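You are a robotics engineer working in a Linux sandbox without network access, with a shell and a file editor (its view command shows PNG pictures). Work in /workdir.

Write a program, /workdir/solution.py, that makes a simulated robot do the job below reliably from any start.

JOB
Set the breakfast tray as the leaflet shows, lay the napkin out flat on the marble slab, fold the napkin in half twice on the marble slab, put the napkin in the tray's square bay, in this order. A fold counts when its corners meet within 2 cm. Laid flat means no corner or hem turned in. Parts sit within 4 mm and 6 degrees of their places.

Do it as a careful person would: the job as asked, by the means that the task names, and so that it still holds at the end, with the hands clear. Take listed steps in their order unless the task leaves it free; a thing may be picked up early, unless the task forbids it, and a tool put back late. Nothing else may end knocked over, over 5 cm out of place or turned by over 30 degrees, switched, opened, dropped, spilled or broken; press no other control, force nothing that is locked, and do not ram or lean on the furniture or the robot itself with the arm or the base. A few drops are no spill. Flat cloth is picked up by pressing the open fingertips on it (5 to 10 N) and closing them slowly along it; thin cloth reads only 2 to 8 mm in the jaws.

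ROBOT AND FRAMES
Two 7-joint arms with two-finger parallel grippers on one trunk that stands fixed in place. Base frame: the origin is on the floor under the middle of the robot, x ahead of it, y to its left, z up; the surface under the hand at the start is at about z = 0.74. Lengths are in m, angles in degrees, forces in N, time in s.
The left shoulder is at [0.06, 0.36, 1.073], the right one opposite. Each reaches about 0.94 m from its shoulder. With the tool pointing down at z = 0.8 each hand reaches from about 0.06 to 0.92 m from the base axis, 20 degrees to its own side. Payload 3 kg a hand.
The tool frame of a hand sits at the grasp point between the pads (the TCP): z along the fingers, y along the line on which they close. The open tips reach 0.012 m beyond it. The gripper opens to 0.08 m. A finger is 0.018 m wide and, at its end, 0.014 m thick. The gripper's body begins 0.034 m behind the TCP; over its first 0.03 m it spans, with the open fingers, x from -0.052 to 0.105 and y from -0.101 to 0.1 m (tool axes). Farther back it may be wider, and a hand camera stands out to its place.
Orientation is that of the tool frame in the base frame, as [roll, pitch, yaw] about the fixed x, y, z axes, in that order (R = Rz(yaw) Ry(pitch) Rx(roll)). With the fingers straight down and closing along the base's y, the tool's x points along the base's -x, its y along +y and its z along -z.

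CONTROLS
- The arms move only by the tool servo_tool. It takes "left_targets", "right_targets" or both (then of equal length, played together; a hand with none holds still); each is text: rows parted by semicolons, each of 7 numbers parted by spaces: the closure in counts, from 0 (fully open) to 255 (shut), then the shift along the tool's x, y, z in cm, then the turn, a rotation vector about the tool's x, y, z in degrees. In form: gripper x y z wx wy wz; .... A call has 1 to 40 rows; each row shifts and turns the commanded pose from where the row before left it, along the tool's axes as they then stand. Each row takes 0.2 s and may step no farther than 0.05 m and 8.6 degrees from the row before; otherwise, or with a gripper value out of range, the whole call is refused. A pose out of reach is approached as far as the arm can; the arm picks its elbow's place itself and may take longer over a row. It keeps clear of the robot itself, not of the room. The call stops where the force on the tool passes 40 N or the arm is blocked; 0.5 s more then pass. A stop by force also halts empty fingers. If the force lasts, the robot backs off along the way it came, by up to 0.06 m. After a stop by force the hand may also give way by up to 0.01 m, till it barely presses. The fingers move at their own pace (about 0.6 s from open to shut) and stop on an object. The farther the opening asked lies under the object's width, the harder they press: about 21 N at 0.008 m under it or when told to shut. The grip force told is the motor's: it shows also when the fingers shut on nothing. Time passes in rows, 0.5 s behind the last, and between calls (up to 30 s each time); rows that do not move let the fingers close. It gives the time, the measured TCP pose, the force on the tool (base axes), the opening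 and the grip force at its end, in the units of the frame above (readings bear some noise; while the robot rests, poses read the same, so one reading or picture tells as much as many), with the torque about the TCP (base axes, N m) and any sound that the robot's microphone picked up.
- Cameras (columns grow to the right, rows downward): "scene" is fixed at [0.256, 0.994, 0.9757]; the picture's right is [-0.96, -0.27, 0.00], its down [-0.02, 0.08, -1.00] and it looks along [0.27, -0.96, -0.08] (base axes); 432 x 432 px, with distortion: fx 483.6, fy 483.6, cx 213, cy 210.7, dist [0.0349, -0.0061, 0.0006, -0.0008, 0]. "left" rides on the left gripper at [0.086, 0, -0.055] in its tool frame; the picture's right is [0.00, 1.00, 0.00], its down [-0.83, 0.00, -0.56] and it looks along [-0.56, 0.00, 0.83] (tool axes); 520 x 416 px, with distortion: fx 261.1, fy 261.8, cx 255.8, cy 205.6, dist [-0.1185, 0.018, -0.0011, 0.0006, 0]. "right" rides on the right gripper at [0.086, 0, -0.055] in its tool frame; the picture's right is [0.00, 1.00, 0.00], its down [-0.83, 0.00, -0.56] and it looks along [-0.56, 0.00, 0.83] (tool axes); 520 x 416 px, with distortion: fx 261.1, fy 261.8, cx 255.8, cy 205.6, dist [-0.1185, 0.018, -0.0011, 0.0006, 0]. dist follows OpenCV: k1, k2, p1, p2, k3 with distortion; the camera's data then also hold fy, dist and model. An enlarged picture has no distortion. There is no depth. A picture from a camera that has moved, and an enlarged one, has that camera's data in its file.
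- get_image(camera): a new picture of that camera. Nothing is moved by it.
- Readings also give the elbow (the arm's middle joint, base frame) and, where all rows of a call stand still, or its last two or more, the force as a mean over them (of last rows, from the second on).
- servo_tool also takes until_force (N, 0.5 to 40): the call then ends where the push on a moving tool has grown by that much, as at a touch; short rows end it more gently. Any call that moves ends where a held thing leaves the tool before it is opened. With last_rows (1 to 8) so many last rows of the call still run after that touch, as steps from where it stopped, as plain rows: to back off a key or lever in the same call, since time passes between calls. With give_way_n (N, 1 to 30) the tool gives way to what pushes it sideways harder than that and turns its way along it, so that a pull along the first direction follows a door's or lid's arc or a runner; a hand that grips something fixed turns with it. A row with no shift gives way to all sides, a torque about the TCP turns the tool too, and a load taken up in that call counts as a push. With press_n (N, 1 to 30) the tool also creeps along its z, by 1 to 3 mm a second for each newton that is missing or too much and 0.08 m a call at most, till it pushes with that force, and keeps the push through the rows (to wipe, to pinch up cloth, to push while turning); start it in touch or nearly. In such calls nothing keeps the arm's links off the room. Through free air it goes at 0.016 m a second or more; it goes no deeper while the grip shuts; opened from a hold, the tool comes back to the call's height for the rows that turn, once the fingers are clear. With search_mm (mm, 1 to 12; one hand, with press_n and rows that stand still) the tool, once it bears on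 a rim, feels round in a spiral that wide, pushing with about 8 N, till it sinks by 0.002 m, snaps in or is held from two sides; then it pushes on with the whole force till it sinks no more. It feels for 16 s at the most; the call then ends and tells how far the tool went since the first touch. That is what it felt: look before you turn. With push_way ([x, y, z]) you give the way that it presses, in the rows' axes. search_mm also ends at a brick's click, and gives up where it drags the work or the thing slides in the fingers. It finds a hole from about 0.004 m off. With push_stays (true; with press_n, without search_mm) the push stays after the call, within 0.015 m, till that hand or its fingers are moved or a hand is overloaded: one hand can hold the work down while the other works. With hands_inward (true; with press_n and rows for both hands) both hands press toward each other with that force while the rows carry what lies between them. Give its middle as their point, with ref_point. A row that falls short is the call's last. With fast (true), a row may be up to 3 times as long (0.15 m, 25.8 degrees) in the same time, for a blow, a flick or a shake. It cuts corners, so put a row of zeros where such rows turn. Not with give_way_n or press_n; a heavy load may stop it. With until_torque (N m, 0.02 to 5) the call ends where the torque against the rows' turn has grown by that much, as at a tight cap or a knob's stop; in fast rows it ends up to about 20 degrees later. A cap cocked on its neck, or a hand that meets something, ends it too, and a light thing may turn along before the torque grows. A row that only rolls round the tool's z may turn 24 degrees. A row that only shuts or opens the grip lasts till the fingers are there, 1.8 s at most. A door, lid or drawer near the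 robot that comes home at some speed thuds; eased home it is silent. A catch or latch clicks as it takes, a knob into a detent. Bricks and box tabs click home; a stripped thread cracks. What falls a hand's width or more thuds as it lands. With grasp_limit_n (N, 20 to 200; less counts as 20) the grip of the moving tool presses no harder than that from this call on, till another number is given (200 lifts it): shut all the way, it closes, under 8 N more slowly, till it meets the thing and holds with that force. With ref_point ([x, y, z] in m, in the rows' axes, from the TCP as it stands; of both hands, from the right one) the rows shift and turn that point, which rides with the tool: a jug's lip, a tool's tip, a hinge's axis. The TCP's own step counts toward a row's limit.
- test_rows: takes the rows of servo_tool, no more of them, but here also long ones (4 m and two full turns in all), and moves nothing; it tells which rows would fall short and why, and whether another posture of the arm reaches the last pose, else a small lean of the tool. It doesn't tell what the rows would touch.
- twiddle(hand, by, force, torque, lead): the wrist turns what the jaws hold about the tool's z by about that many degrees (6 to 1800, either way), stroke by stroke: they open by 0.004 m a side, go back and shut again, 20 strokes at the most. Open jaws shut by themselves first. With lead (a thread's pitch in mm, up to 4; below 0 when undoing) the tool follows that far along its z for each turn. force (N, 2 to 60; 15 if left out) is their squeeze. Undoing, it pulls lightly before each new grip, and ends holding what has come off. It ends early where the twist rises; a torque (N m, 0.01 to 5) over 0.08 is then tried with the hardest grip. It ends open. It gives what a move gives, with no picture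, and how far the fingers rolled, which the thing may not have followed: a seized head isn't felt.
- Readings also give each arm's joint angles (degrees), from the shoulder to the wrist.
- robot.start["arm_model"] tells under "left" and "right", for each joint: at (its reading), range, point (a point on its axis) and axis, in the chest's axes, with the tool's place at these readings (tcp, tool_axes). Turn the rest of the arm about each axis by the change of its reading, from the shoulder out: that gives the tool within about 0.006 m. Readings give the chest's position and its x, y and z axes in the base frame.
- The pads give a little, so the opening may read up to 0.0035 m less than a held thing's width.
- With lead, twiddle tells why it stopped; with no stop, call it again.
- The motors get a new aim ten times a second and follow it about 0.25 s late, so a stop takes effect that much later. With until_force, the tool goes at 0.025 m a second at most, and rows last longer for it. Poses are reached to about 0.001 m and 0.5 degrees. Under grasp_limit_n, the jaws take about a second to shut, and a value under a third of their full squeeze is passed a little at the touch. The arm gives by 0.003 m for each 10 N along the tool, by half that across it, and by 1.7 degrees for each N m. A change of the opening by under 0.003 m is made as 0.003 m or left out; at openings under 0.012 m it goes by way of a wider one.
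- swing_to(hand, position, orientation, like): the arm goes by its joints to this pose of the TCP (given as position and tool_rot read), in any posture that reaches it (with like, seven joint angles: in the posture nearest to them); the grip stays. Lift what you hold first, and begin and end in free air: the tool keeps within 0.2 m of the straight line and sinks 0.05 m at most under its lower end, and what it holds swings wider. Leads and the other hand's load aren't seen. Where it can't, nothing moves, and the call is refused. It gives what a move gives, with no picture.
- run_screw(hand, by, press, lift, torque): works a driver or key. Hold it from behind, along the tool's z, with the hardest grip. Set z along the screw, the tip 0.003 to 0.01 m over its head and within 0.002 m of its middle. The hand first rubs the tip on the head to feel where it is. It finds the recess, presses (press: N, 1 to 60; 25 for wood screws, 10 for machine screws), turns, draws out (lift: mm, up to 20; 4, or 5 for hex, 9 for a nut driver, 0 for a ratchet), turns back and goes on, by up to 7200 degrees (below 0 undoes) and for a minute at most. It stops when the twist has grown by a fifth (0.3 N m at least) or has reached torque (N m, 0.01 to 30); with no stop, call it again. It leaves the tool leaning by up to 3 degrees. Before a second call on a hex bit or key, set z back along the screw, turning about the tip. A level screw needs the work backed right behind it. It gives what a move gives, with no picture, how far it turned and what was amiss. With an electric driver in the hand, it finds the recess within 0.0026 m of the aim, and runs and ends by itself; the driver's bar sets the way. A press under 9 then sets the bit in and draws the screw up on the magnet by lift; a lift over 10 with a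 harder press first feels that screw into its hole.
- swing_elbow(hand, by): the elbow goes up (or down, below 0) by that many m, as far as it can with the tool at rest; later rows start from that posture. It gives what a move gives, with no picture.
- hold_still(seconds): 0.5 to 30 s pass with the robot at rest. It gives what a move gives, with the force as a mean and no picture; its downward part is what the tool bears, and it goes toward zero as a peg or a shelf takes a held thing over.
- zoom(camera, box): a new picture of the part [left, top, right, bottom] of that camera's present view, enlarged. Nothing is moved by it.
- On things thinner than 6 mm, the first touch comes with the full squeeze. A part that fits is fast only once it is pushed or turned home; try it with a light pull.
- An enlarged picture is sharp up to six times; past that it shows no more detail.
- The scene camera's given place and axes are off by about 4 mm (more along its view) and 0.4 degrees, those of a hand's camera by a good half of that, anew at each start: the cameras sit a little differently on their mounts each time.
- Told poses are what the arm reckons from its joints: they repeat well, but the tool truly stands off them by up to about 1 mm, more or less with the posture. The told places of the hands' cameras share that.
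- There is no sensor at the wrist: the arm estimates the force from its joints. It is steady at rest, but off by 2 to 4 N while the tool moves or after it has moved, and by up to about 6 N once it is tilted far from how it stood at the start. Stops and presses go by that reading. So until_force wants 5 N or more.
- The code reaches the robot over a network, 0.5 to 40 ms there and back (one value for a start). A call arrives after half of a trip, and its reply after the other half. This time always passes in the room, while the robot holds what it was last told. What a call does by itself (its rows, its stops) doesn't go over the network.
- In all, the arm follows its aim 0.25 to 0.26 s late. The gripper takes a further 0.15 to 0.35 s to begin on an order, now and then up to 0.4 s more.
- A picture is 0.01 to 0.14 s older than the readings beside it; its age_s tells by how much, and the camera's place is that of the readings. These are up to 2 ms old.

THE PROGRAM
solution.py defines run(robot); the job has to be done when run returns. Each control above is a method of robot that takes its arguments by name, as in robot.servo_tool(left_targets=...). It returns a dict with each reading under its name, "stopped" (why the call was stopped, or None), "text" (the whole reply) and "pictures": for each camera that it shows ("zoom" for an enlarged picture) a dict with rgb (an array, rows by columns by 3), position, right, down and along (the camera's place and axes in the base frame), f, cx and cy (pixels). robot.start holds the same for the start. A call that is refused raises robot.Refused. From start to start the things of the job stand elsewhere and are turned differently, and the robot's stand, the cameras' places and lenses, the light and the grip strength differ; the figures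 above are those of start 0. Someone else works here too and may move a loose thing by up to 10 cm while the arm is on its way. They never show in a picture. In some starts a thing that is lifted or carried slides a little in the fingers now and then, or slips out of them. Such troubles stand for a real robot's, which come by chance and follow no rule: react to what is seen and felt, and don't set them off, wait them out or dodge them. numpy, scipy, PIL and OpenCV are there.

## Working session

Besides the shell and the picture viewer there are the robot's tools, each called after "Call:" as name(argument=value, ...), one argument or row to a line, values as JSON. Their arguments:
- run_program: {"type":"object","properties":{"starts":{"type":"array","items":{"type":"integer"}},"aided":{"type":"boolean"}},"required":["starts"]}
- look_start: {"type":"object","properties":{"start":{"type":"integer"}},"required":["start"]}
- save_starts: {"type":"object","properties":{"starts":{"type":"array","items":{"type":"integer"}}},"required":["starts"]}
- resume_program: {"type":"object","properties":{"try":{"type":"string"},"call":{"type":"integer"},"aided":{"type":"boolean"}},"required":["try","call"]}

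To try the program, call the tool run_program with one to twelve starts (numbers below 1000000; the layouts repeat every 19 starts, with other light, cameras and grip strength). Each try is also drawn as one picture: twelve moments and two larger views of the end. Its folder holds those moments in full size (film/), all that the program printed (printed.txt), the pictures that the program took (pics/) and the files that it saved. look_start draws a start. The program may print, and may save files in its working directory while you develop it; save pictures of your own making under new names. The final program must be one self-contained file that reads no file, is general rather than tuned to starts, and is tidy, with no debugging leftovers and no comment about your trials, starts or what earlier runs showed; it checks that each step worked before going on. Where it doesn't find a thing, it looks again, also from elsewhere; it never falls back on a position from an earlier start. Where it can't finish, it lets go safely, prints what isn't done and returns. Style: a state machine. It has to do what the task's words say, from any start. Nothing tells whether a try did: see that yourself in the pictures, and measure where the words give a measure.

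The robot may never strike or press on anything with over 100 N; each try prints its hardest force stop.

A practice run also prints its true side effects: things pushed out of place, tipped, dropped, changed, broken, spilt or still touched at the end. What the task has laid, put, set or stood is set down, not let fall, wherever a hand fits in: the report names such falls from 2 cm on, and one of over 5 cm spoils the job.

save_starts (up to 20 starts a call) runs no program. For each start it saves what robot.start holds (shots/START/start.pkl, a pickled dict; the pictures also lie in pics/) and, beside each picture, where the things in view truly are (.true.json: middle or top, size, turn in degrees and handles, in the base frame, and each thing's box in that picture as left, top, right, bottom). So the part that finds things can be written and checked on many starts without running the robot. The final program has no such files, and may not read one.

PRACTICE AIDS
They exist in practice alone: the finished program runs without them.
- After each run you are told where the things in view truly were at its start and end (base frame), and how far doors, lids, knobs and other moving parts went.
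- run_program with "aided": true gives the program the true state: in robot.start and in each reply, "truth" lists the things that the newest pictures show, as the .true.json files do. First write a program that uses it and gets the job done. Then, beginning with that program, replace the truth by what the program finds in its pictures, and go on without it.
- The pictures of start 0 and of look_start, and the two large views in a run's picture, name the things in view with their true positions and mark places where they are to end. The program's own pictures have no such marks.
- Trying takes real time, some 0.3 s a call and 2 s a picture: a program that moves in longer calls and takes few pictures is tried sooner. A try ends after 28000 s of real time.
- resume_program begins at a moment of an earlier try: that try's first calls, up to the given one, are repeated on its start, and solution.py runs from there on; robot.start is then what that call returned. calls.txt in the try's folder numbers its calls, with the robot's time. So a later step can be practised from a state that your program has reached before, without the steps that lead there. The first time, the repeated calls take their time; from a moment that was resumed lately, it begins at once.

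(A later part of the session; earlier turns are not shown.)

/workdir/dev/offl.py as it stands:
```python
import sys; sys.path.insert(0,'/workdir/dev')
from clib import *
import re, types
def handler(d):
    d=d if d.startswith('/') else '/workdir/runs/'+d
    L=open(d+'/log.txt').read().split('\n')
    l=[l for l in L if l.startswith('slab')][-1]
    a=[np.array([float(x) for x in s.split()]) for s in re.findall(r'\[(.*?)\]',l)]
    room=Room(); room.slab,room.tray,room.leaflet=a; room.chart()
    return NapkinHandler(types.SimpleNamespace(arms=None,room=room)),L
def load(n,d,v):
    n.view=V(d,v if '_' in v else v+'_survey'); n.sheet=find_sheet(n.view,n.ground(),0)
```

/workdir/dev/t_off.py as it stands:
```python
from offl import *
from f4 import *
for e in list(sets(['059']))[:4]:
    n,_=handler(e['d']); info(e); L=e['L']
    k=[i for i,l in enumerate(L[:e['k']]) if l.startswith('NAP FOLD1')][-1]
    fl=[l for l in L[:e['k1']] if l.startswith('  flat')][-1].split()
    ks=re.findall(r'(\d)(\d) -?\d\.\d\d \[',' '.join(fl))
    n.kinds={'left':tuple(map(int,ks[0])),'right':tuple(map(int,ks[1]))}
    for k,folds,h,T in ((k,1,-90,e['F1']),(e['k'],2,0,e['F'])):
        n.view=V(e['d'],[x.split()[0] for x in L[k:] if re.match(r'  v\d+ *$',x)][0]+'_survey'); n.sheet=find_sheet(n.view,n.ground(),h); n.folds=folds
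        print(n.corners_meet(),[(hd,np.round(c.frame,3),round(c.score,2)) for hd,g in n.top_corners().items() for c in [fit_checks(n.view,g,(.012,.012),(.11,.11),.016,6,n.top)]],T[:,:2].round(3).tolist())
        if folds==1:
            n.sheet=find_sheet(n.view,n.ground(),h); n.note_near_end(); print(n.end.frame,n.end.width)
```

```bash
cd /workdir/dev; sed -i "2a G['note']=lambda *a,**k:None" t_off.py; python3 t_off.py
```

```text
True [('left', array([   0.59 ,    0.218, -180.48 ]), np.float64(0.86)), ('right', array([ 0.59 , -0.101, 91.159]), np.float64(0.9))] [[0.587, -0.102], [0.59, -0.102], [0.593, 0.219], [0.596, 0.212]]
[  0.5162   0.2154 -90.9479] 0.15640806415980588
True [('left', array([   0.583,    0.126, -173.868]), np.float64(0.88))] [[0.59, 0.125], [0.589, 0.129], [0.593, 0.127], [0.582, 0.127]]
True [('left', array([   0.586,    0.209, -179.424]), np.float64(0.85)), ('right', array([ 0.59 , -0.111, 91.688]), np.float64(0.88))] [[0.591, -0.11], [0.592, -0.11], [0.59, 0.21], [0.589, 0.205]]
[  0.5084   0.2058 -89.4242] 0.15838779572195907
True [('left', array([   0.593,    0.132, -174.628]), np.float64(0.87))] [[0.603, 0.131], [0.599, 0.133], [0.604, 0.132], [0.594, 0.131]]
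True [('left', array([   0.641,    0.158, -178.272]), np.float64(0.91)), ('right', array([ 0.65 , -0.163, 91.728]), np.float64(0.87))] [[0.657, -0.156], [0.651, -0.16], [0.643, 0.158], [0.641, 0.163]]
[  0.5666   0.1533 -87.5109] 0.15914677847627923
True [('left', array([   0.657,    0.078, -179.672]), np.float64(0.89))] [[0.64, 0.089], [0.645, 0.083], [0.659, 0.08], [0.66, 0.08]]
True [('left', array([   0.62 ,    0.205, -177.266]), np.float64(0.88)), ('right', array([ 0.65 , -0.108, 96.83 ]), np.float64(0.5))] [[0.65, -0.104], [0.643, -0.092], [0.62, 0.201], [0.608, 0.21]]
[  0.5398   0.2005 -83.9889] 0.1620964767822246
True [('left', array([   0.648,    0.142, -178.029]), np.float64(0.81))] [[0.639, 0.15], [0.625, 0.143], [0.646, 0.144], [0.648, 0.132]]
```

Call:
run_program(
  starts=[320,321,322,323,324,325,326,327,328,329,330,331],
  aided=true,
)

```text
start 320: the program ran to its end; ended at 519 s after 287 calls; force stops 0; side effects: none; picture: runs/060_start320/film.png
truly, at the start (base frame, m): blue coffee beaker middle [0.625, 0.324, 0.773], turned -130.0 degrees; small honey pot middle [0.487, 0.299, 0.766], turned 161.0 degrees; yellow egg cup middle [0.38, 0.455, 0.763], turned 6.0 degrees; boiled egg middle [0.45, 0.424, 0.767], turned -110.0 degrees; salt shaker middle [0.426, 0.329, 0.769], turned 173.0 degrees; pepper shaker middle [0.387, 0.382, 0.769], turned -28.0 degrees; green butter pot middle [0.662, 0.449, 0.754], turned -121.0 degrees; napkin middle [0.503, 0.085, 0.755], its own corners [[0.53, 0.114, 0.741], [0.602, 0.072, 0.741], [0.526, -0.058, 0.741], [0.372, 0.141, 0.742]], 35% lying open; marble slab top [0.545, 0.04, 0.74], turned 90.0 degrees; tray's square bay top [0.471, -0.306, 0.747], turned -90.0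 degrees; wooden egg rest middle [0.51, 0.42, 0.749], turned -90.0 degrees; breakfast tray middle [0.538, -0.306, 0.756], turned -90.0 degrees; fat ball middle [0.405, 0.55, 0.781], turned -90.0 degrees; breakfast leaflet middle [0.818, 0.097, 0.873], turned -94.0 degrees; red feeder roof middle [0.575, 0.6, 0.78], turned 0.0 degrees
truly, at the end (base frame, m): blue coffee beaker middle [0.623, 0.375, 0.773], turned -126.0 degrees; small honey pot middle [0.484, 0.377, 0.766], turned 167.0 degrees; yellow egg cup middle [0.38, 0.455, 0.763], turned 6.0 degrees; boiled egg middle [0.45, 0.424, 0.767], turned -110.0 degrees; salt shaker middle [0.424, 0.367, 0.769], turned 180.0 degrees; pepper shaker middle [0.387, 0.382, 0.769], turned -28.0 degrees; green butter pot middle [0.662, 0.449, 0.754], turned -121.0 degrees; napkin middle [0.47, -0.3, 0.749], its own corners [[0.399, -0.217, 0.751], [0.395, -0.218, 0.75], [0.394, -0.219, 0.749], [0.4, -0.219, 0.756]], 26% lying open; marble slab top [0.545, 0.04, 0.74], turned 90.0 degrees; tray's square bay top [0.471, -0.306, 0.747], turned -90.0 degrees; fat ball middle [0.405, 0.55, 0.781], turned -90.0 degrees; fat ball middle [0.405, 0.63, 0.781], turned -90.0 degrees; slotted plant pot middle [0.405, -0.593, 0.771], turned -90.0 degrees; slotted plant pot middle [0.405, -0.51, 0.771], turned -90.0 degrees; level float middle [0.49, -0.505, 0.785], turned -90.0 degrees; slotted plant pot middle [0.405, -0.676, 0.771], turned -90.0 degrees

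start 321: the program ran to its end; ended at 853 s after 431 calls; force stops 1, the hardest at 40 N; side effects: none; picture: runs/060_start321/film.png
truly, at the start (base frame, m): blue coffee beaker middle [0.843, 0.279, 0.773], turned 122.0 degrees; small honey pot middle [0.499, 0.259, 0.766], turned -169.0 degrees; yellow egg cup middle [0.472, 0.397, 0.763], turned 13.0 degrees; boiled egg middle [0.417, 0.307, 0.767], turned -101.0 degrees; salt shaker middle [0.711, 0.322, 0.769], turned 44.0 degrees; pepper shaker middle [0.677, 0.232, 0.769], turned -154.0 degrees; green butter pot middle [0.438, 0.235, 0.754], turned -13.0 degrees; napkin middle [0.575, 0.016, 0.756], its own corners [[0.622, 0.049, 0.741], [0.648, -0.031, 0.758], [0.57, -0.116, 0.741], [0.498, 0.133, 0.741]], 34% lying open; marble slab top [0.595, -0.01, 0.74], turned 90.0 degrees; tray's square bay top [0.521, -0.356, 0.747], turned -90.0 degrees; wooden egg rest middle [0.56, 0.37, 0.749], turned -90.0 degrees; fat ball middle [0.455, 0.5, 0.781], turned -90.0 degrees; breakfast tray middle [0.588, -0.356, 0.756], turned -90.0 degrees; red feeder roof middle [0.625, 0.55, 0.78], turned 0.0 degrees; breakfast leaflet middle [0.858, 0.004, 0.873], turned -82.0 degrees; fat ball middle [0.455, 0.58, 0.781], turned -90.0 degrees
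truly, at the end (base frame, m): blue coffee beaker middle [0.843, 0.279, 0.773], turned 122.0 degrees; small honey pot middle [0.497, 0.327, 0.766], turned -168.0 degrees; yellow egg cup middle [0.472, 0.397, 0.763], turned 13.0 degrees; boiled egg middle [0.393, 0.345, 0.761], turned -158.0 degrees; salt shaker middle [0.711, 0.362, 0.769], turned 45.0 degrees; pepper shaker middle [0.677, 0.318, 0.769], turned -170.0 degrees; green butter pot middle [0.437, 0.321, 0.754], turned -10.0 degrees; napkin middle [0.502, 0.004, 0.741], its own corners [[0.662, 0.067, 0.741], [0.663, 0.079, 0.741], [0.349, 0.089, 0.725], [0.352, 0.087, 0.729]], 48% lying open; marble slab top [0.595, -0.01, 0.74], turned 90.0 degrees; tray's square bay top [0.521, -0.356, 0.747], turned -90.0 degrees; fat ball middle [0.455, 0.58, 0.781], turned -90.0 degrees; fat ball middle [0.455, 0.5, 0.781], turned -90.0 degrees; fat ball middle [0.455, 0.66, 0.781], turned -90.0 degrees; short roof peg middle [0.45, 0.747, 0.767], turned -90.0 degrees; red feeder roof middle [0.625, 0.55, 0.78], turned 0.0 degrees; short roof peg middle [0.495, 0.747, 0.767], turned -90.0 degrees

start 322: the program ran to its end; ended at 878 s after 465 calls; force stops 1, the hardest at 40 N; side effects: none; picture: runs/060_start322/film.png
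truly, at the start (base frame, m): blue coffee beaker middle [0.81, 0.336, 0.773], turned -60.0 degrees; small honey pot middle [0.698, 0.419, 0.766], turned 13.0 degrees; yellow egg cup middle [0.609, 0.336, 0.763], turned -156.0 degrees; boiled egg middle [0.48, 0.309, 0.767], turned -82.0 degrees; salt shaker middle [0.486, 0.374, 0.769], turned -62.0 degrees; pepper shaker middle [0.541, 0.292, 0.769], turned -85.0 degrees; green butter pot middle [0.466, 0.456, 0.754], turned -93.0 degrees; napkin middle [0.575, 0.027, 0.756], its own corners [[0.606, 0.074, 0.741], [0.681, 0.019, 0.746], [0.603, -0.067, 0.741], [0.444, 0.108, 0.742]], 35% lying open; marble slab top [0.595, 0.04, 0.74], turned 90.0 degrees; tray's square bay top [0.521, -0.306, 0.747], turned -90.0 degrees; wooden egg rest middle [0.56, 0.42, 0.749], turned -90.0 degrees; fat ball middle [0.455, 0.55, 0.781], turned -90.0 degrees; red feeder roof middle [0.625, 0.6, 0.78], turned 0.0 degrees; breakfast leaflet middle [0.83, 0.056, 0.873], turned -94.0 degrees; breakfast tray middle [0.588, -0.306, 0.756], turned -90.0 degrees; fat ball middle [0.455, 0.63, 0.781], turned -90.0 degrees
truly, at the end (base frame, m): blue coffee beaker middle [0.81, 0.336, 0.773], turned -60.0 degrees; small honey pot middle [0.698, 0.419, 0.766], turned 13.0 degrees; yellow egg cup middle [0.608, 0.378, 0.763], turned -158.0 degrees; boiled egg middle [0.482, 0.385, 0.762], turned -61.0 degrees; salt shaker middle [0.488, 0.425, 0.769], turned -65.0 degrees; pepper shaker middle [0.535, 0.382, 0.755], turned 28.0 degrees; green butter pot middle [0.466, 0.456, 0.754], turned -93.0 degrees; napkin middle [0.52, -0.307, 0.751], its own corners [[0.444, -0.237, 0.748], [0.442, -0.241, 0.748], [0.44, -0.217, 0.75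], [0.448, -0.239, 0.764]], 27% lying open; marble slab top [0.595, 0.04, 0.74], turned 90.0 degrees; tray's square bay top [0.521, -0.306, 0.747], turned -90.0 degrees; breakfast tray middle [0.588, -0.306, 0.756], turned -90.0 degrees; level float middle [0.54, -0.505, 0.785], turned -90.0 degrees; slotted plant pot middle [0.455, -0.51, 0.771], turned -90.0 degrees; cork stopper middle [0.615, -0.503, 0.765], turned -90.0 degrees; slotted plant pot middle [0.455, -0.593, 0.771], turned -90.0 degrees; fat ball middle [0.455, 0.55, 0.781], turned -90.0 degrees

start 323: the program ran to its end; ended at 851 s after 457 calls; force stops 3, the hardest at 45 N; side effects: none; picture: runs/060_start323/film.png
truly, at the start (base frame, m): blue coffee beaker middle [0.46, 0.215, 0.773], turned 96.0 degrees; small honey pot middle [0.704, 0.304, 0.766], turned 170.0 degrees; yellow egg cup middle [0.799, 0.211, 0.763], turned -121.0 degrees; boiled egg middle [0.585, 0.213, 0.767], turned -59.0 degrees; salt shaker middle [0.571, 0.343, 0.769], turned -16.0 degrees; pepper shaker middle [0.379, 0.354, 0.769], turned -150.0 degrees; green butter pot middle [0.323, 0.206, 0.754], turned -157.0 degrees; napkin middle [0.409, -0.063, 0.755], its own corners [[0.443, -0.031, 0.741], [0.498, -0.092, 0.759], [0.437, -0.184, 0.741], [0.303, 0.031, 0.743]], 33% lying open; marble slab top [0.495, -0.06, 0.74], turned 90.0 degrees; tray's square bay top [0.421, -0.406, 0.747], turned -90.0 degrees; breakfast tray middle [0.488, -0.406, 0.756], turned -90.0 degrees; breakfast leaflet middle [0.738, -0.061, 0.873], turned -94.0 degrees; wooden egg rest middle [0.46, 0.32, 0.749], turned -90.0 degrees; red feeder roof middle [0.525, 0.5, 0.78], turned 0.0 degrees; fat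 ball middle [0.355, 0.45, 0.781], turned -90.0 degrees
truly, at the end (base frame, m): blue coffee beaker middle [0.46, 0.276, 0.773], turned 100.0 degrees; small honey pot middle [0.704, 0.304, 0.766], turned 170.0 degrees; yellow egg cup middle [0.799, 0.211, 0.763], turned -121.0 degrees; boiled egg middle [0.571, 0.278, 0.761], turned 52.0 degrees; salt shaker middle [0.571, 0.343, 0.769], turned -16.0 degrees; pepper shaker middle [0.379, 0.354, 0.769], turned -150.0 degrees; green butter pot middle [0.323, 0.27, 0.754], turned -158.0 degrees; napkin middle [0.41, -0.016, 0.741], its own corners [[0.549, -0.164, 0.741], [0.563, 0.133, 0.75], [0.254, 0.144, 0.729], [0.255, -0.174, 0.737]], 96% lying open; marble slab top [0.495, -0.06, 0.74], turned 90.0 degrees; wooden egg rest middle [0.46, 0.328, 0.749], turned -90.0 degrees; breakfast tray middle [0.488, -0.406, 0.756], turned -90.0 degrees; fat ball middle [0.355, 0.45, 0.781], turned -90.0 degrees; fat ball middle [0.355, 0.53, 0.781], turned -90.0 degrees; breakfast leaflet middle [0.738, -0.061, 0.873], turned -95.0 degrees

start 324: the program ran to its end; ended at 559 s after 313 calls; force stops 0; side effects: none; picture: runs/060_start324/film.png
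truly, at the start (base frame, m): blue coffee beaker middle [0.672, 0.2, 0.773], turned -5.0 degrees; small honey pot middle [0.672, 0.307, 0.766], turned 75.0 degrees; yellow egg cup middle [0.588, 0.185, 0.763], turned -89.0 degrees; boiled egg middle [0.45, 0.362, 0.767], turned 161.0 degrees; salt shaker middle [0.512, 0.217, 0.769], turned 134.0 degrees; pepper shaker middle [0.744, 0.307, 0.769], turned 138.0 degrees; green butter pot middle [0.451, 0.226, 0.754], turned -135.0 degrees; napkin middle [0.537, -0.094, 0.753], its own corners [[0.565, -0.07, 0.74], [0.629, -0.139, 0.75], [0.541, -0.24, 0.741], [0.404, -0.033, 0.742]], 35% lying open; marble slab top [0.595, -0.06, 0.74], turned 90.0 degrees; tray's square bay top [0.521, -0.406, 0.747], turned -90.0 degrees; breakfast tray middle [0.588, -0.406, 0.756], turned -90.0 degrees; wooden egg rest middle [0.56, 0.32, 0.749], turned -90.0 degrees; breakfast leaflet middle [0.821, -0.058, 0.873], turned -88.0 degrees; fat ball middle [0.455, 0.45, 0.781], turned -90.0 degrees; red feeder roof middle [0.625, 0.5, 0.78], turned 0.0 degrees; fat ball middle [0.455, 0.53, 0.781], turned -90.0 degrees
truly, at the end (base frame, m): blue coffee beaker middle [0.669, 0.292, 0.765], turned -1.0 degrees; small honey pot middle [0.672, 0.348, 0.766], turned 79.0 degrees; yellow egg cup middle [0.589, 0.277, 0.763], turned -90.0 degrees; boiled egg middle [0.45, 0.362, 0.767], turned 161.0 degrees; salt shaker middle [0.514, 0.284, 0.755], turned 163.0 degrees; pepper shaker middle [0.744, 0.307, 0.769], turned 138.0 degrees; green butter pot middle [0.452, 0.272, 0.754], turned -138.0 degrees; napkin middle [0.515, -0.413, 0.751], its own corners [[0.437, -0.333, 0.751], [0.438, -0.339, 0.749], [0.438, -0.337, 0.748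], [0.44, -0.338, 0.755]], 24% lying open; marble slab top [0.595, -0.06, 0.74], turned 90.0 degrees; tray's square bay top [0.521, -0.406, 0.747], turned -90.0 degrees; fat ball middle [0.455, 0.53, 0.781], turned -90.0 degrees; fat ball middle [0.455, 0.61, 0.781], turned -90.0 degrees; slotted plant pot middle [0.455, -0.61, 0.771], turned -90.0 degrees; fat ball middle [0.455, 0.45, 0.781], turned -90.0 degrees; level float middle [0.54, -0.605, 0.785], turned -90.0 degrees; slotted plant pot middle [0.455, -0.693, 0.771], turned -90.0 degrees

start 325: the program ran to its end; ended at 674 s after 370 calls; force stops 2, the hardest at 45 N; side effects: none; picture: runs/060_start325/film.png
truly, at the start (base frame, m): blue coffee beaker middle [0.672, 0.186, 0.773], turned 3.0 degrees; small honey pot middle [0.627, 0.346, 0.766], turned 31.0 degrees; yellow egg cup middle [0.807, 0.224, 0.763], turned 154.0 degrees; boiled egg middle [0.515, 0.178, 0.767], turned 150.0 degrees; salt shaker middle [0.61, 0.202, 0.769], turned -177.0 degrees; pepper shaker middle [0.435, 0.189, 0.769], turned -88.0 degrees; green butter pot middle [0.377, 0.278, 0.754], turned 22.0 degrees; napkin middle [0.513, -0.109, 0.757], its own corners [[0.552, -0.064, 0.741], [0.596, -0.12, 0.759], [0.563, -0.176, 0.749], [0.392, -0.033, 0.741]], 31% lying open; marble slab top [0.545, -0.06, 0.74], turned 90.0 degrees; tray's square bay top [0.471, -0.406, 0.747], turned -90.0 degrees; breakfast tray middle [0.538, -0.406, 0.756], turned -90.0 degrees; wooden egg rest middle [0.51, 0.32, 0.749], turned -90.0 degrees; breakfast leaflet middle [0.826, -0.055, 0.873], turned -89.0 degrees; fat ball middle [0.405, 0.45, 0.781], turned -90.0 degrees
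truly, at the end (base frame, m): blue coffee beaker middle [0.672, 0.279, 0.773], turned -1.0 degrees; small honey pot middle [0.627, 0.346, 0.766], turned 31.0 degrees; boiled egg middle [0.514, 0.272, 0.76], turned -168.0 degrees; salt shaker middle [0.613, 0.291, 0.755], turned -177.0 degrees; pepper shaker middle [0.433, 0.268, 0.769], turned -82.0 degrees; napkin middle [0.466, -0.403, 0.751], its own corners [[0.384, -0.324, 0.752], [0.389, -0.325, 0.749], [0.391, -0.328, 0.748], [0.383, -0.338, 0.751]], 25% lying open; marble slab top [0.545, -0.06, 0.74], turned 90.0 degrees; tray's square bay top [0.471, -0.406, 0.747], turned -90.0 degrees; fat ball middle [0.405, 0.53, 0.781], turned -90.0 degrees; slotted plant pot middle [0.405, -0.61, 0.771], turned -90.0 degrees; level float middle [0.49, -0.605, 0.785], turned -90.0 degrees; fat ball middle [0.405, 0.45, 0.781], turned -90.0 degrees; slotted plant pot middle [0.405, -0.693, 0.771], turned -90.0 degrees; cork stopper middle [0.565, -0.603, 0.765], turned -90.0 degrees; red feeder roof middle [0.575, 0.5, 0.78], turned 0.0 degrees; slotted plant pot middle [0.405, -0.776, 0.771], turned -90.0 degrees

start 326: the program ran to its end; ended at 542 s after 296 calls; force stops 0; side effects: none; picture: runs/060_start326/film.png
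truly, at the start (base frame, m): blue coffee beaker middle [0.787, 0.339, 0.773], turned 45.0 degrees; small honey pot middle [0.689, 0.233, 0.766], turned 94.0 degrees; yellow egg cup middle [0.587, 0.296, 0.763], turned -83.0 degrees; boiled egg middle [0.428, 0.277, 0.767], turned 45.0 degrees; salt shaker middle [0.414, 0.415, 0.769], turned 1.0 degrees; pepper shaker middle [0.497, 0.42, 0.769], turned -18.0 degrees; green butter pot middle [0.529, 0.227, 0.754], turned 25.0 degrees; napkin middle [0.565, 0.051, 0.757], its own corners [[0.599, 0.079, 0.74], [0.652, 0.035, 0.771], [0.554, -0.025, 0.741], [0.473, 0.148, 0.742]], 33% lying open; marble slab top [0.595, -0.01, 0.74], turned 90.0 degrees; tray's square bay top [0.521, -0.356, 0.747], turned -90.0 degrees; wooden egg rest middle [0.56, 0.37, 0.749], turned -90.0 degrees; breakfast tray middle [0.588, -0.356, 0.756], turned -90.0 degrees; breakfast leaflet middle [0.854, -0.005, 0.873], turned -91.0 degrees; fat ball middle [0.455, 0.5, 0.781], turned -90.0 degrees; red feeder roof middle [0.625, 0.55, 0.78], turned 0.0 degrees; fat ball middle [0.455, 0.58, 0.781], turned -90.0 degrees
truly, at the end (base frame, m): blue coffee beaker middle [0.787, 0.339, 0.773], turned 45.0 degrees; small honey pot middle [0.689, 0.329, 0.766], turned 92.0 degrees; yellow egg cup middle [0.588, 0.298, 0.763], turned -86.0 degrees; boiled egg middle [0.427, 0.332, 0.761], turned -10.0 degrees; salt shaker middle [0.414, 0.415, 0.769], turned 1.0 degrees; pepper shaker middle [0.497, 0.42, 0.769], turned -18.0 degrees; green butter pot middle [0.529, 0.324, 0.754], turned 23.0 degrees; napkin middle [0.523, -0.352, 0.75], its own corners [[0.452, -0.269, 0.75], [0.452, -0.274, 0.749], [0.444, -0.273, 0.748], [0.453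, -0.272, 0.754]], 26% lying open; marble slab top [0.595, -0.01, 0.74], turned 90.0 degrees; tray's square bay top [0.521, -0.356, 0.747], turned -90.0 degrees; fat ball middle [0.455, 0.58, 0.781], turned -90.0 degrees; fat ball middle [0.455, 0.5, 0.781], turned -90.0 degrees; slotted plant pot middle [0.455, -0.56, 0.771], turned -90.0 degrees; fat ball middle [0.455, 0.66, 0.781], turned -90.0 degrees; slotted plant pot middle [0.455, -0.643, 0.771], turned -90.0 degrees; level float middle [0.54, -0.555, 0.785], turned -90.0 degrees

start 327: the program ran to its end; ended at 524 s after 290 calls; force stops 0; side effects: none; picture: runs/060_start327/film.png
truly, at the start (base frame, m): blue coffee beaker middle [0.742, 0.414, 0.773], turned -73.0 degrees; small honey pot middle [0.644, 0.435, 0.766], turned 95.0 degrees; yellow egg cup middle [0.42, 0.345, 0.763], turned 30.0 degrees; boiled egg middle [0.739, 0.501, 0.767], turned 53.0 degrees; salt shaker middle [0.387, 0.495, 0.769], turned -3.0 degrees; pepper shaker middle [0.602, 0.37, 0.769], turned 33.0 degrees; green butter pot middle [0.365, 0.44, 0.754], turned 70.0 degrees; napkin middle [0.522, 0.062, 0.757], its own corners [[0.542, 0.097, 0.741], [0.621, 0.05, 0.767], [0.554, -0.043, 0.741], [0.385, 0.117, 0.741]], 37% lying open; marble slab top [0.545, 0.09, 0.74], turned 90.0 degrees; tray's square bay top [0.471, -0.256, 0.747], turned -90.0 degrees; wooden egg rest middle [0.51, 0.47, 0.749], turned -90.0 degrees; fat ball middle [0.405, 0.6, 0.781], turned -90.0 degrees; red feeder roof middle [0.575, 0.65, 0.78], turned 0.0 degrees; fat ball middle [0.405, 0.68, 0.781], turned -90.0 degrees; breakfast leaflet middle [0.787, 0.093, 0.873], turned -92.0 degrees; breakfast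 tray middle [0.538, -0.256, 0.756], turned -90.0 degrees
truly, at the end (base frame, m): blue coffee beaker middle [0.742, 0.414, 0.773], turned -73.0 degrees; small honey pot middle [0.644, 0.435, 0.766], turned 95.0 degrees; yellow egg cup middle [0.42, 0.428, 0.763], turned 33.0 degrees; boiled egg middle [0.739, 0.501, 0.767], turned 53.0 degrees; salt shaker middle [0.387, 0.495, 0.769], turned -3.0 degrees; pepper shaker middle [0.602, 0.418, 0.769], turned 32.0 degrees; green butter pot middle [0.365, 0.44, 0.754], turned 70.0 degrees; napkin middle [0.469, -0.25, 0.751], its own corners [[0.4, -0.167, 0.749], [0.393, -0.173, 0.749], [0.382, -0.179, 0.753], [0.403, -0.168, 0.756]], 26% lying open; marble slab top [0.545, 0.09, 0.74], turned 90.0 degrees; tray's square bay top [0.471, -0.256, 0.747], turned -90.0 degrees; fat ball middle [0.405, 0.6, 0.781], turned -90.0 degrees; slotted plant pot middle [0.405, -0.543, 0.771], turned -90.0 degrees; slotted plant pot middle [0.405, -0.626, 0.771], turned -90.0 degrees; fat ball middle [0.405, 0.68, 0.781], turned -90.0 degrees; slotted plant pot middle [0.405, -0.46, 0.771], turned -90.0 degrees; parsley seedling middle [0.405, -0.703, 0.787], turned -90.0 degrees

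start 328: the program ran to its end; ended at 560 s after 310 calls; force stops 0; side effects: none; picture: runs/060_start328/film.png
truly, at the start (base frame, m): blue coffee beaker middle [0.81, 0.248, 0.773], turned 38.0 degrees; small honey pot middle [0.751, 0.333, 0.766], turned -120.0 degrees; yellow egg cup middle [0.634, 0.227, 0.763], turned -93.0 degrees; boiled egg middle [0.71, 0.234, 0.767], turned -140.0 degrees; salt shaker middle [0.544, 0.224, 0.769], turned 178.0 degrees; pepper shaker middle [0.489, 0.233, 0.769], turned -145.0 degrees; green butter pot middle [0.444, 0.177, 0.754], turned 81.0 degrees; napkin middle [0.638, -0.044, 0.756], its own corners [[0.654, -0.016, 0.741], [0.733, -0.039, 0.743], [0.705, -0.144, 0.742], [0.497, 0.008, 0.741]], 34% lying open; marble slab top [0.645, -0.06, 0.74], turned 90.0 degrees; tray's square bay top [0.571, -0.406, 0.747], turned -90.0 degrees; fat ball middle [0.505, 0.61, 0.781], turned -90.0 degrees; short roof peg middle [0.5, 0.697, 0.767], turned -90.0 degrees; fat ball middle [0.505, 0.53, 0.781], turned -90.0 degrees; breakfast tray middle [0.638, -0.406, 0.756], turned -90.0 degrees; short roof peg middle [0.545, 0.697, 0.767], turned -90.0 degrees; fat ball middle [0.505, 0.45, 0.781], turned -90.0 degrees
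truly, at the end (base frame, m): blue coffee beaker middle [0.81, 0.248, 0.773], turned 38.0 degrees; small honey pot middle [0.751, 0.333, 0.766], turned -120.0 degrees; yellow egg cup middle [0.633, 0.275, 0.763], turned -94.0 degrees; boiled egg middle [0.711, 0.28, 0.76], turned -179.0 degrees; salt shaker middle [0.544, 0.286, 0.755], turned -169.0 degrees; pepper shaker middle [0.49, 0.267, 0.769], turned -127.0 degrees; green butter pot middle [0.444, 0.272, 0.754], turned 86.0 degrees; napkin middle [0.562, -0.406, 0.75], its own corners [[0.487, -0.333, 0.751], [0.479, -0.329, 0.751], [0.473, -0.332, 0.751], [0.491, -0.334, 0.751]], 26% lying open; marble slab top [0.645, -0.06, 0.74], turned 90.0 degrees; tray's square bay top [0.571, -0.406, 0.747], turned -90.0 degrees; fat ball middle [0.505, 0.53, 0.781], turned -90.0 degrees; fat ball middle [0.505, 0.61, 0.781], turned -90.0 degrees; slotted plant pot middle [0.505, -0.61, 0.771], turned -90.0 degrees; fat ball middle [0.505, 0.45, 0.781], turned -90.0 degrees; slotted plant pot middle [0.505, -0.693, 0.771], turned -90.0 degrees; short roof peg middle [0.5, 0.697, 0.767], turned -90.0 degrees

start 329: the program ran to its end; ended at 523 s after 287 calls; force stops 0; side effects: none; picture: runs/060_start329/film.png
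truly, at the start (base frame, m): blue coffee beaker middle [0.737, 0.303, 0.773], turned 148.0 degrees; small honey pot middle [0.827, 0.339, 0.766], turned 22.0 degrees; yellow egg cup middle [0.624, 0.276, 0.763], turned 163.0 degrees; boiled egg middle [0.533, 0.246, 0.767], turned 13.0 degrees; salt shaker middle [0.69, 0.405, 0.769], turned -18.0 degrees; pepper shaker middle [0.488, 0.315, 0.769], turned 83.0 degrees; green butter pot middle [0.478, 0.37, 0.754], turned 176.0 degrees; napkin middle [0.621, -0.013, 0.755], its own corners [[0.653, 0.0, 0.741], [0.675, -0.08, 0.741], [0.563, -0.176, 0.741], [0.544, 0.111, 0.741]], 40% lying open; marble slab top [0.645, -0.01, 0.74], turned 90.0 degrees; tray's square bay top [0.571, -0.356, 0.747], turned -90.0 degrees; wooden egg rest middle [0.61, 0.37, 0.749], turned -90.0 degrees; fat ball middle [0.505, 0.5, 0.781], turned -90.0 degrees; red feeder roof middle [0.675, 0.55, 0.78], turned 0.0 degrees; fat ball middle [0.505, 0.58, 0.781], turned -90.0 degrees; breakfast tray middle [0.638, -0.356, 0.756], turned -90.0 degrees; fat ball middle [0.505, 0.66, 0.781], turned -90.0 degrees
truly, at the end (base frame, m): blue coffee beaker middle [0.74, 0.311, 0.773], turned 140.0 degrees; small honey pot middle [0.827, 0.339, 0.766], turned 22.0 degrees; yellow egg cup middle [0.624, 0.325, 0.763], turned 165.0 degrees; boiled egg middle [0.532, 0.316, 0.761], turned -2.0 degrees; salt shaker middle [0.69, 0.405, 0.769], turned -18.0 degrees; pepper shaker middle [0.488, 0.315, 0.769], turned 83.0 degrees; green butter pot middle [0.478, 0.37, 0.754], turned 176.0 degrees; napkin middle [0.563, -0.352, 0.75], its own corners [[0.484, -0.274, 0.751], [0.477, -0.285, 0.751], [0.48, -0.284, 0.75], [0.483, -0.277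, 0.751]], 26% lying open; marble slab top [0.645, -0.01, 0.74], turned 90.0 degrees; tray's square bay top [0.571, -0.356, 0.747], turned -90.0 degrees; fat ball middle [0.505, 0.58, 0.781], turned -90.0 degrees; fat ball middle [0.505, 0.5, 0.781], turned -90.0 degrees; slotted plant pot middle [0.505, -0.56, 0.771], turned -90.0 degrees; fat ball middle [0.505, 0.66, 0.781], turned -90.0 degrees; slotted plant pot middle [0.505, -0.643, 0.771], turned -90.0 degrees; level float middle [0.59, -0.555, 0.785], turned -90.0 degrees

start 330: the program ran to its end; ended at 604 s after 320 calls; force stops 0; side effects: none; picture: runs/060_start330/film.png
truly, at the start (base frame, m): blue coffee beaker middle [0.793, 0.245, 0.773], turned 3.0 degrees; small honey pot middle [0.454, 0.31, 0.766], turned 166.0 degrees; yellow egg cup middle [0.704, 0.205, 0.763], turned 140.0 degrees; boiled egg middle [0.671, 0.292, 0.767], turned -22.0 degrees; salt shaker middle [0.493, 0.371, 0.769], turned 16.0 degrees; pepper shaker middle [0.427, 0.217, 0.769], turned 45.0 degrees; green butter pot middle [0.591, 0.216, 0.754], turned 87.0 degrees; napkin middle [0.581, -0.077, 0.755], its own corners [[0.612, -0.044, 0.741], [0.671, -0.105, 0.741], [0.61, -0.187, 0.744], [0.451, 0.006, 0.741]], 36% lying open; marble slab top [0.595, -0.06, 0.74], turned 90.0 degrees; tray's square bay top [0.521, -0.406, 0.747], turned -90.0 degrees; wooden egg rest middle [0.56, 0.32, 0.749], turned -90.0 degrees; fat ball middle [0.455, 0.45, 0.781], turned -90.0 degrees; breakfast tray middle [0.588, -0.406, 0.756], turned -90.0 degrees; red feeder roof middle [0.625, 0.5, 0.78], turned 0.0 degrees
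truly, at the end (base frame, m): blue coffee beaker middle [0.793, 0.245, 0.773], turned 3.0 degrees; small honey pot middle [0.454, 0.31, 0.766], turned 166.0 degrees; yellow egg cup middle [0.711, 0.274, 0.763], turned 142.0 degrees; boiled egg middle [0.671, 0.292, 0.767], turned -21.0 degrees; salt shaker middle [0.493, 0.371, 0.769], turned 16.0 degrees; pepper shaker middle [0.427, 0.266, 0.769], turned 45.0 degrees; green butter pot middle [0.591, 0.271, 0.754], turned 88.0 degrees; napkin middle [0.516, -0.398, 0.75], its own corners [[0.438, -0.321, 0.75], [0.438, -0.323, 0.749], [0.44, -0.325, 0.748], [0.441, -0.322, 0.755]], 25% lying open; marble slab top [0.595, -0.06, 0.74], turned 90.0 degrees; tray's square bay top [0.521, -0.406, 0.747], turned -90.0 degrees; fat ball middle [0.455, 0.53, 0.781], turned -90.0 degrees; fat ball middle [0.455, 0.61, 0.781], turned -90.0 degrees; slotted plant pot middle [0.455, -0.61, 0.771], turned -90.0 degrees; fat ball middle [0.455, 0.45, 0.781], turned -90.0 degrees; level float middle [0.54, -0.605, 0.785], turned -90.0 degrees; slotted plant pot middle [0.455, -0.693, 0.771], turned -90.0 degrees

start 331: the program ran to its end; ended at 589 s after 315 calls; force stops 0; side effects: none; picture: runs/060_start331/film.png
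truly, at the start (base frame, m): blue coffee beaker middle [0.757, 0.23, 0.773], turned 67.0 degrees; small honey pot middle [0.475, 0.257, 0.766], turned -92.0 degrees; yellow egg cup middle [0.727, 0.346, 0.763], turned -162.0 degrees; boiled egg middle [0.647, 0.236, 0.767], turned 109.0 degrees; salt shaker middle [0.576, 0.249, 0.769], turned 47.0 degrees; pepper shaker middle [0.534, 0.413, 0.769], turned -35.0 degrees; green butter pot middle [0.467, 0.365, 0.754], turned -56.0 degrees; napkin middle [0.64, -0.015, 0.755], its own corners [[0.679, 0.011, 0.741], [0.732, -0.07, 0.762], [0.636, -0.119, 0.741], [0.548, 0.088, 0.741]], 36% lying open; marble slab top [0.645, -0.01, 0.74], turned 90.0 degrees; tray's square bay top [0.571, -0.356, 0.747], turned -90.0 degrees; wooden egg rest middle [0.61, 0.37, 0.749], turned -90.0 degrees; breakfast tray middle [0.638, -0.356, 0.756], turned -90.0 degrees; fat ball middle [0.505, 0.5, 0.781], turned -90.0 degrees; red feeder roof middle [0.675, 0.55, 0.78], turned 0.0 degrees; fat ball middle [0.505, 0.58, 0.781], turned -90.0 degrees; breakfast leaflet middle [0.93, 0.024, 0.873], turned -89.0 degrees
truly, at the end (base frame, m): blue coffee beaker middle [0.774, 0.329, 0.773], turned 9.0 degrees; small honey pot middle [0.475, 0.328, 0.766], turned -92.0 degrees; yellow egg cup middle [0.727, 0.347, 0.763], turned -159.0 degrees; boiled egg middle [0.647, 0.329, 0.76], turned -147.0 degrees; salt shaker middle [0.573, 0.334, 0.755], turned 20.0 degrees; pepper shaker middle [0.534, 0.413, 0.769], turned -35.0 degrees; green butter pot middle [0.467, 0.366, 0.754], turned -56.0 degrees; napkin middle [0.57, -0.35, 0.749], its own corners [[0.498, -0.268, 0.751], [0.491, -0.274, 0.751], [0.492, -0.274, 0.75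], [0.497, -0.269, 0.751]], 26% lying open; marble slab top [0.645, -0.01, 0.74], turned 90.0 degrees; tray's square bay top [0.571, -0.356, 0.747], turned -90.0 degrees; fat ball middle [0.505, 0.58, 0.781], turned -90.0 degrees; fat ball middle [0.505, 0.5, 0.781], turned -90.0 degrees; slotted plant pot middle [0.505, -0.56, 0.771], turned -90.0 degrees; fat ball middle [0.505, 0.66, 0.781], turned -90.0 degrees; slotted plant pot middle [0.505, -0.643, 0.771], turned -90.0 degrees; level float middle [0.59, -0.555, 0.785], turned -90.0 degrees
```

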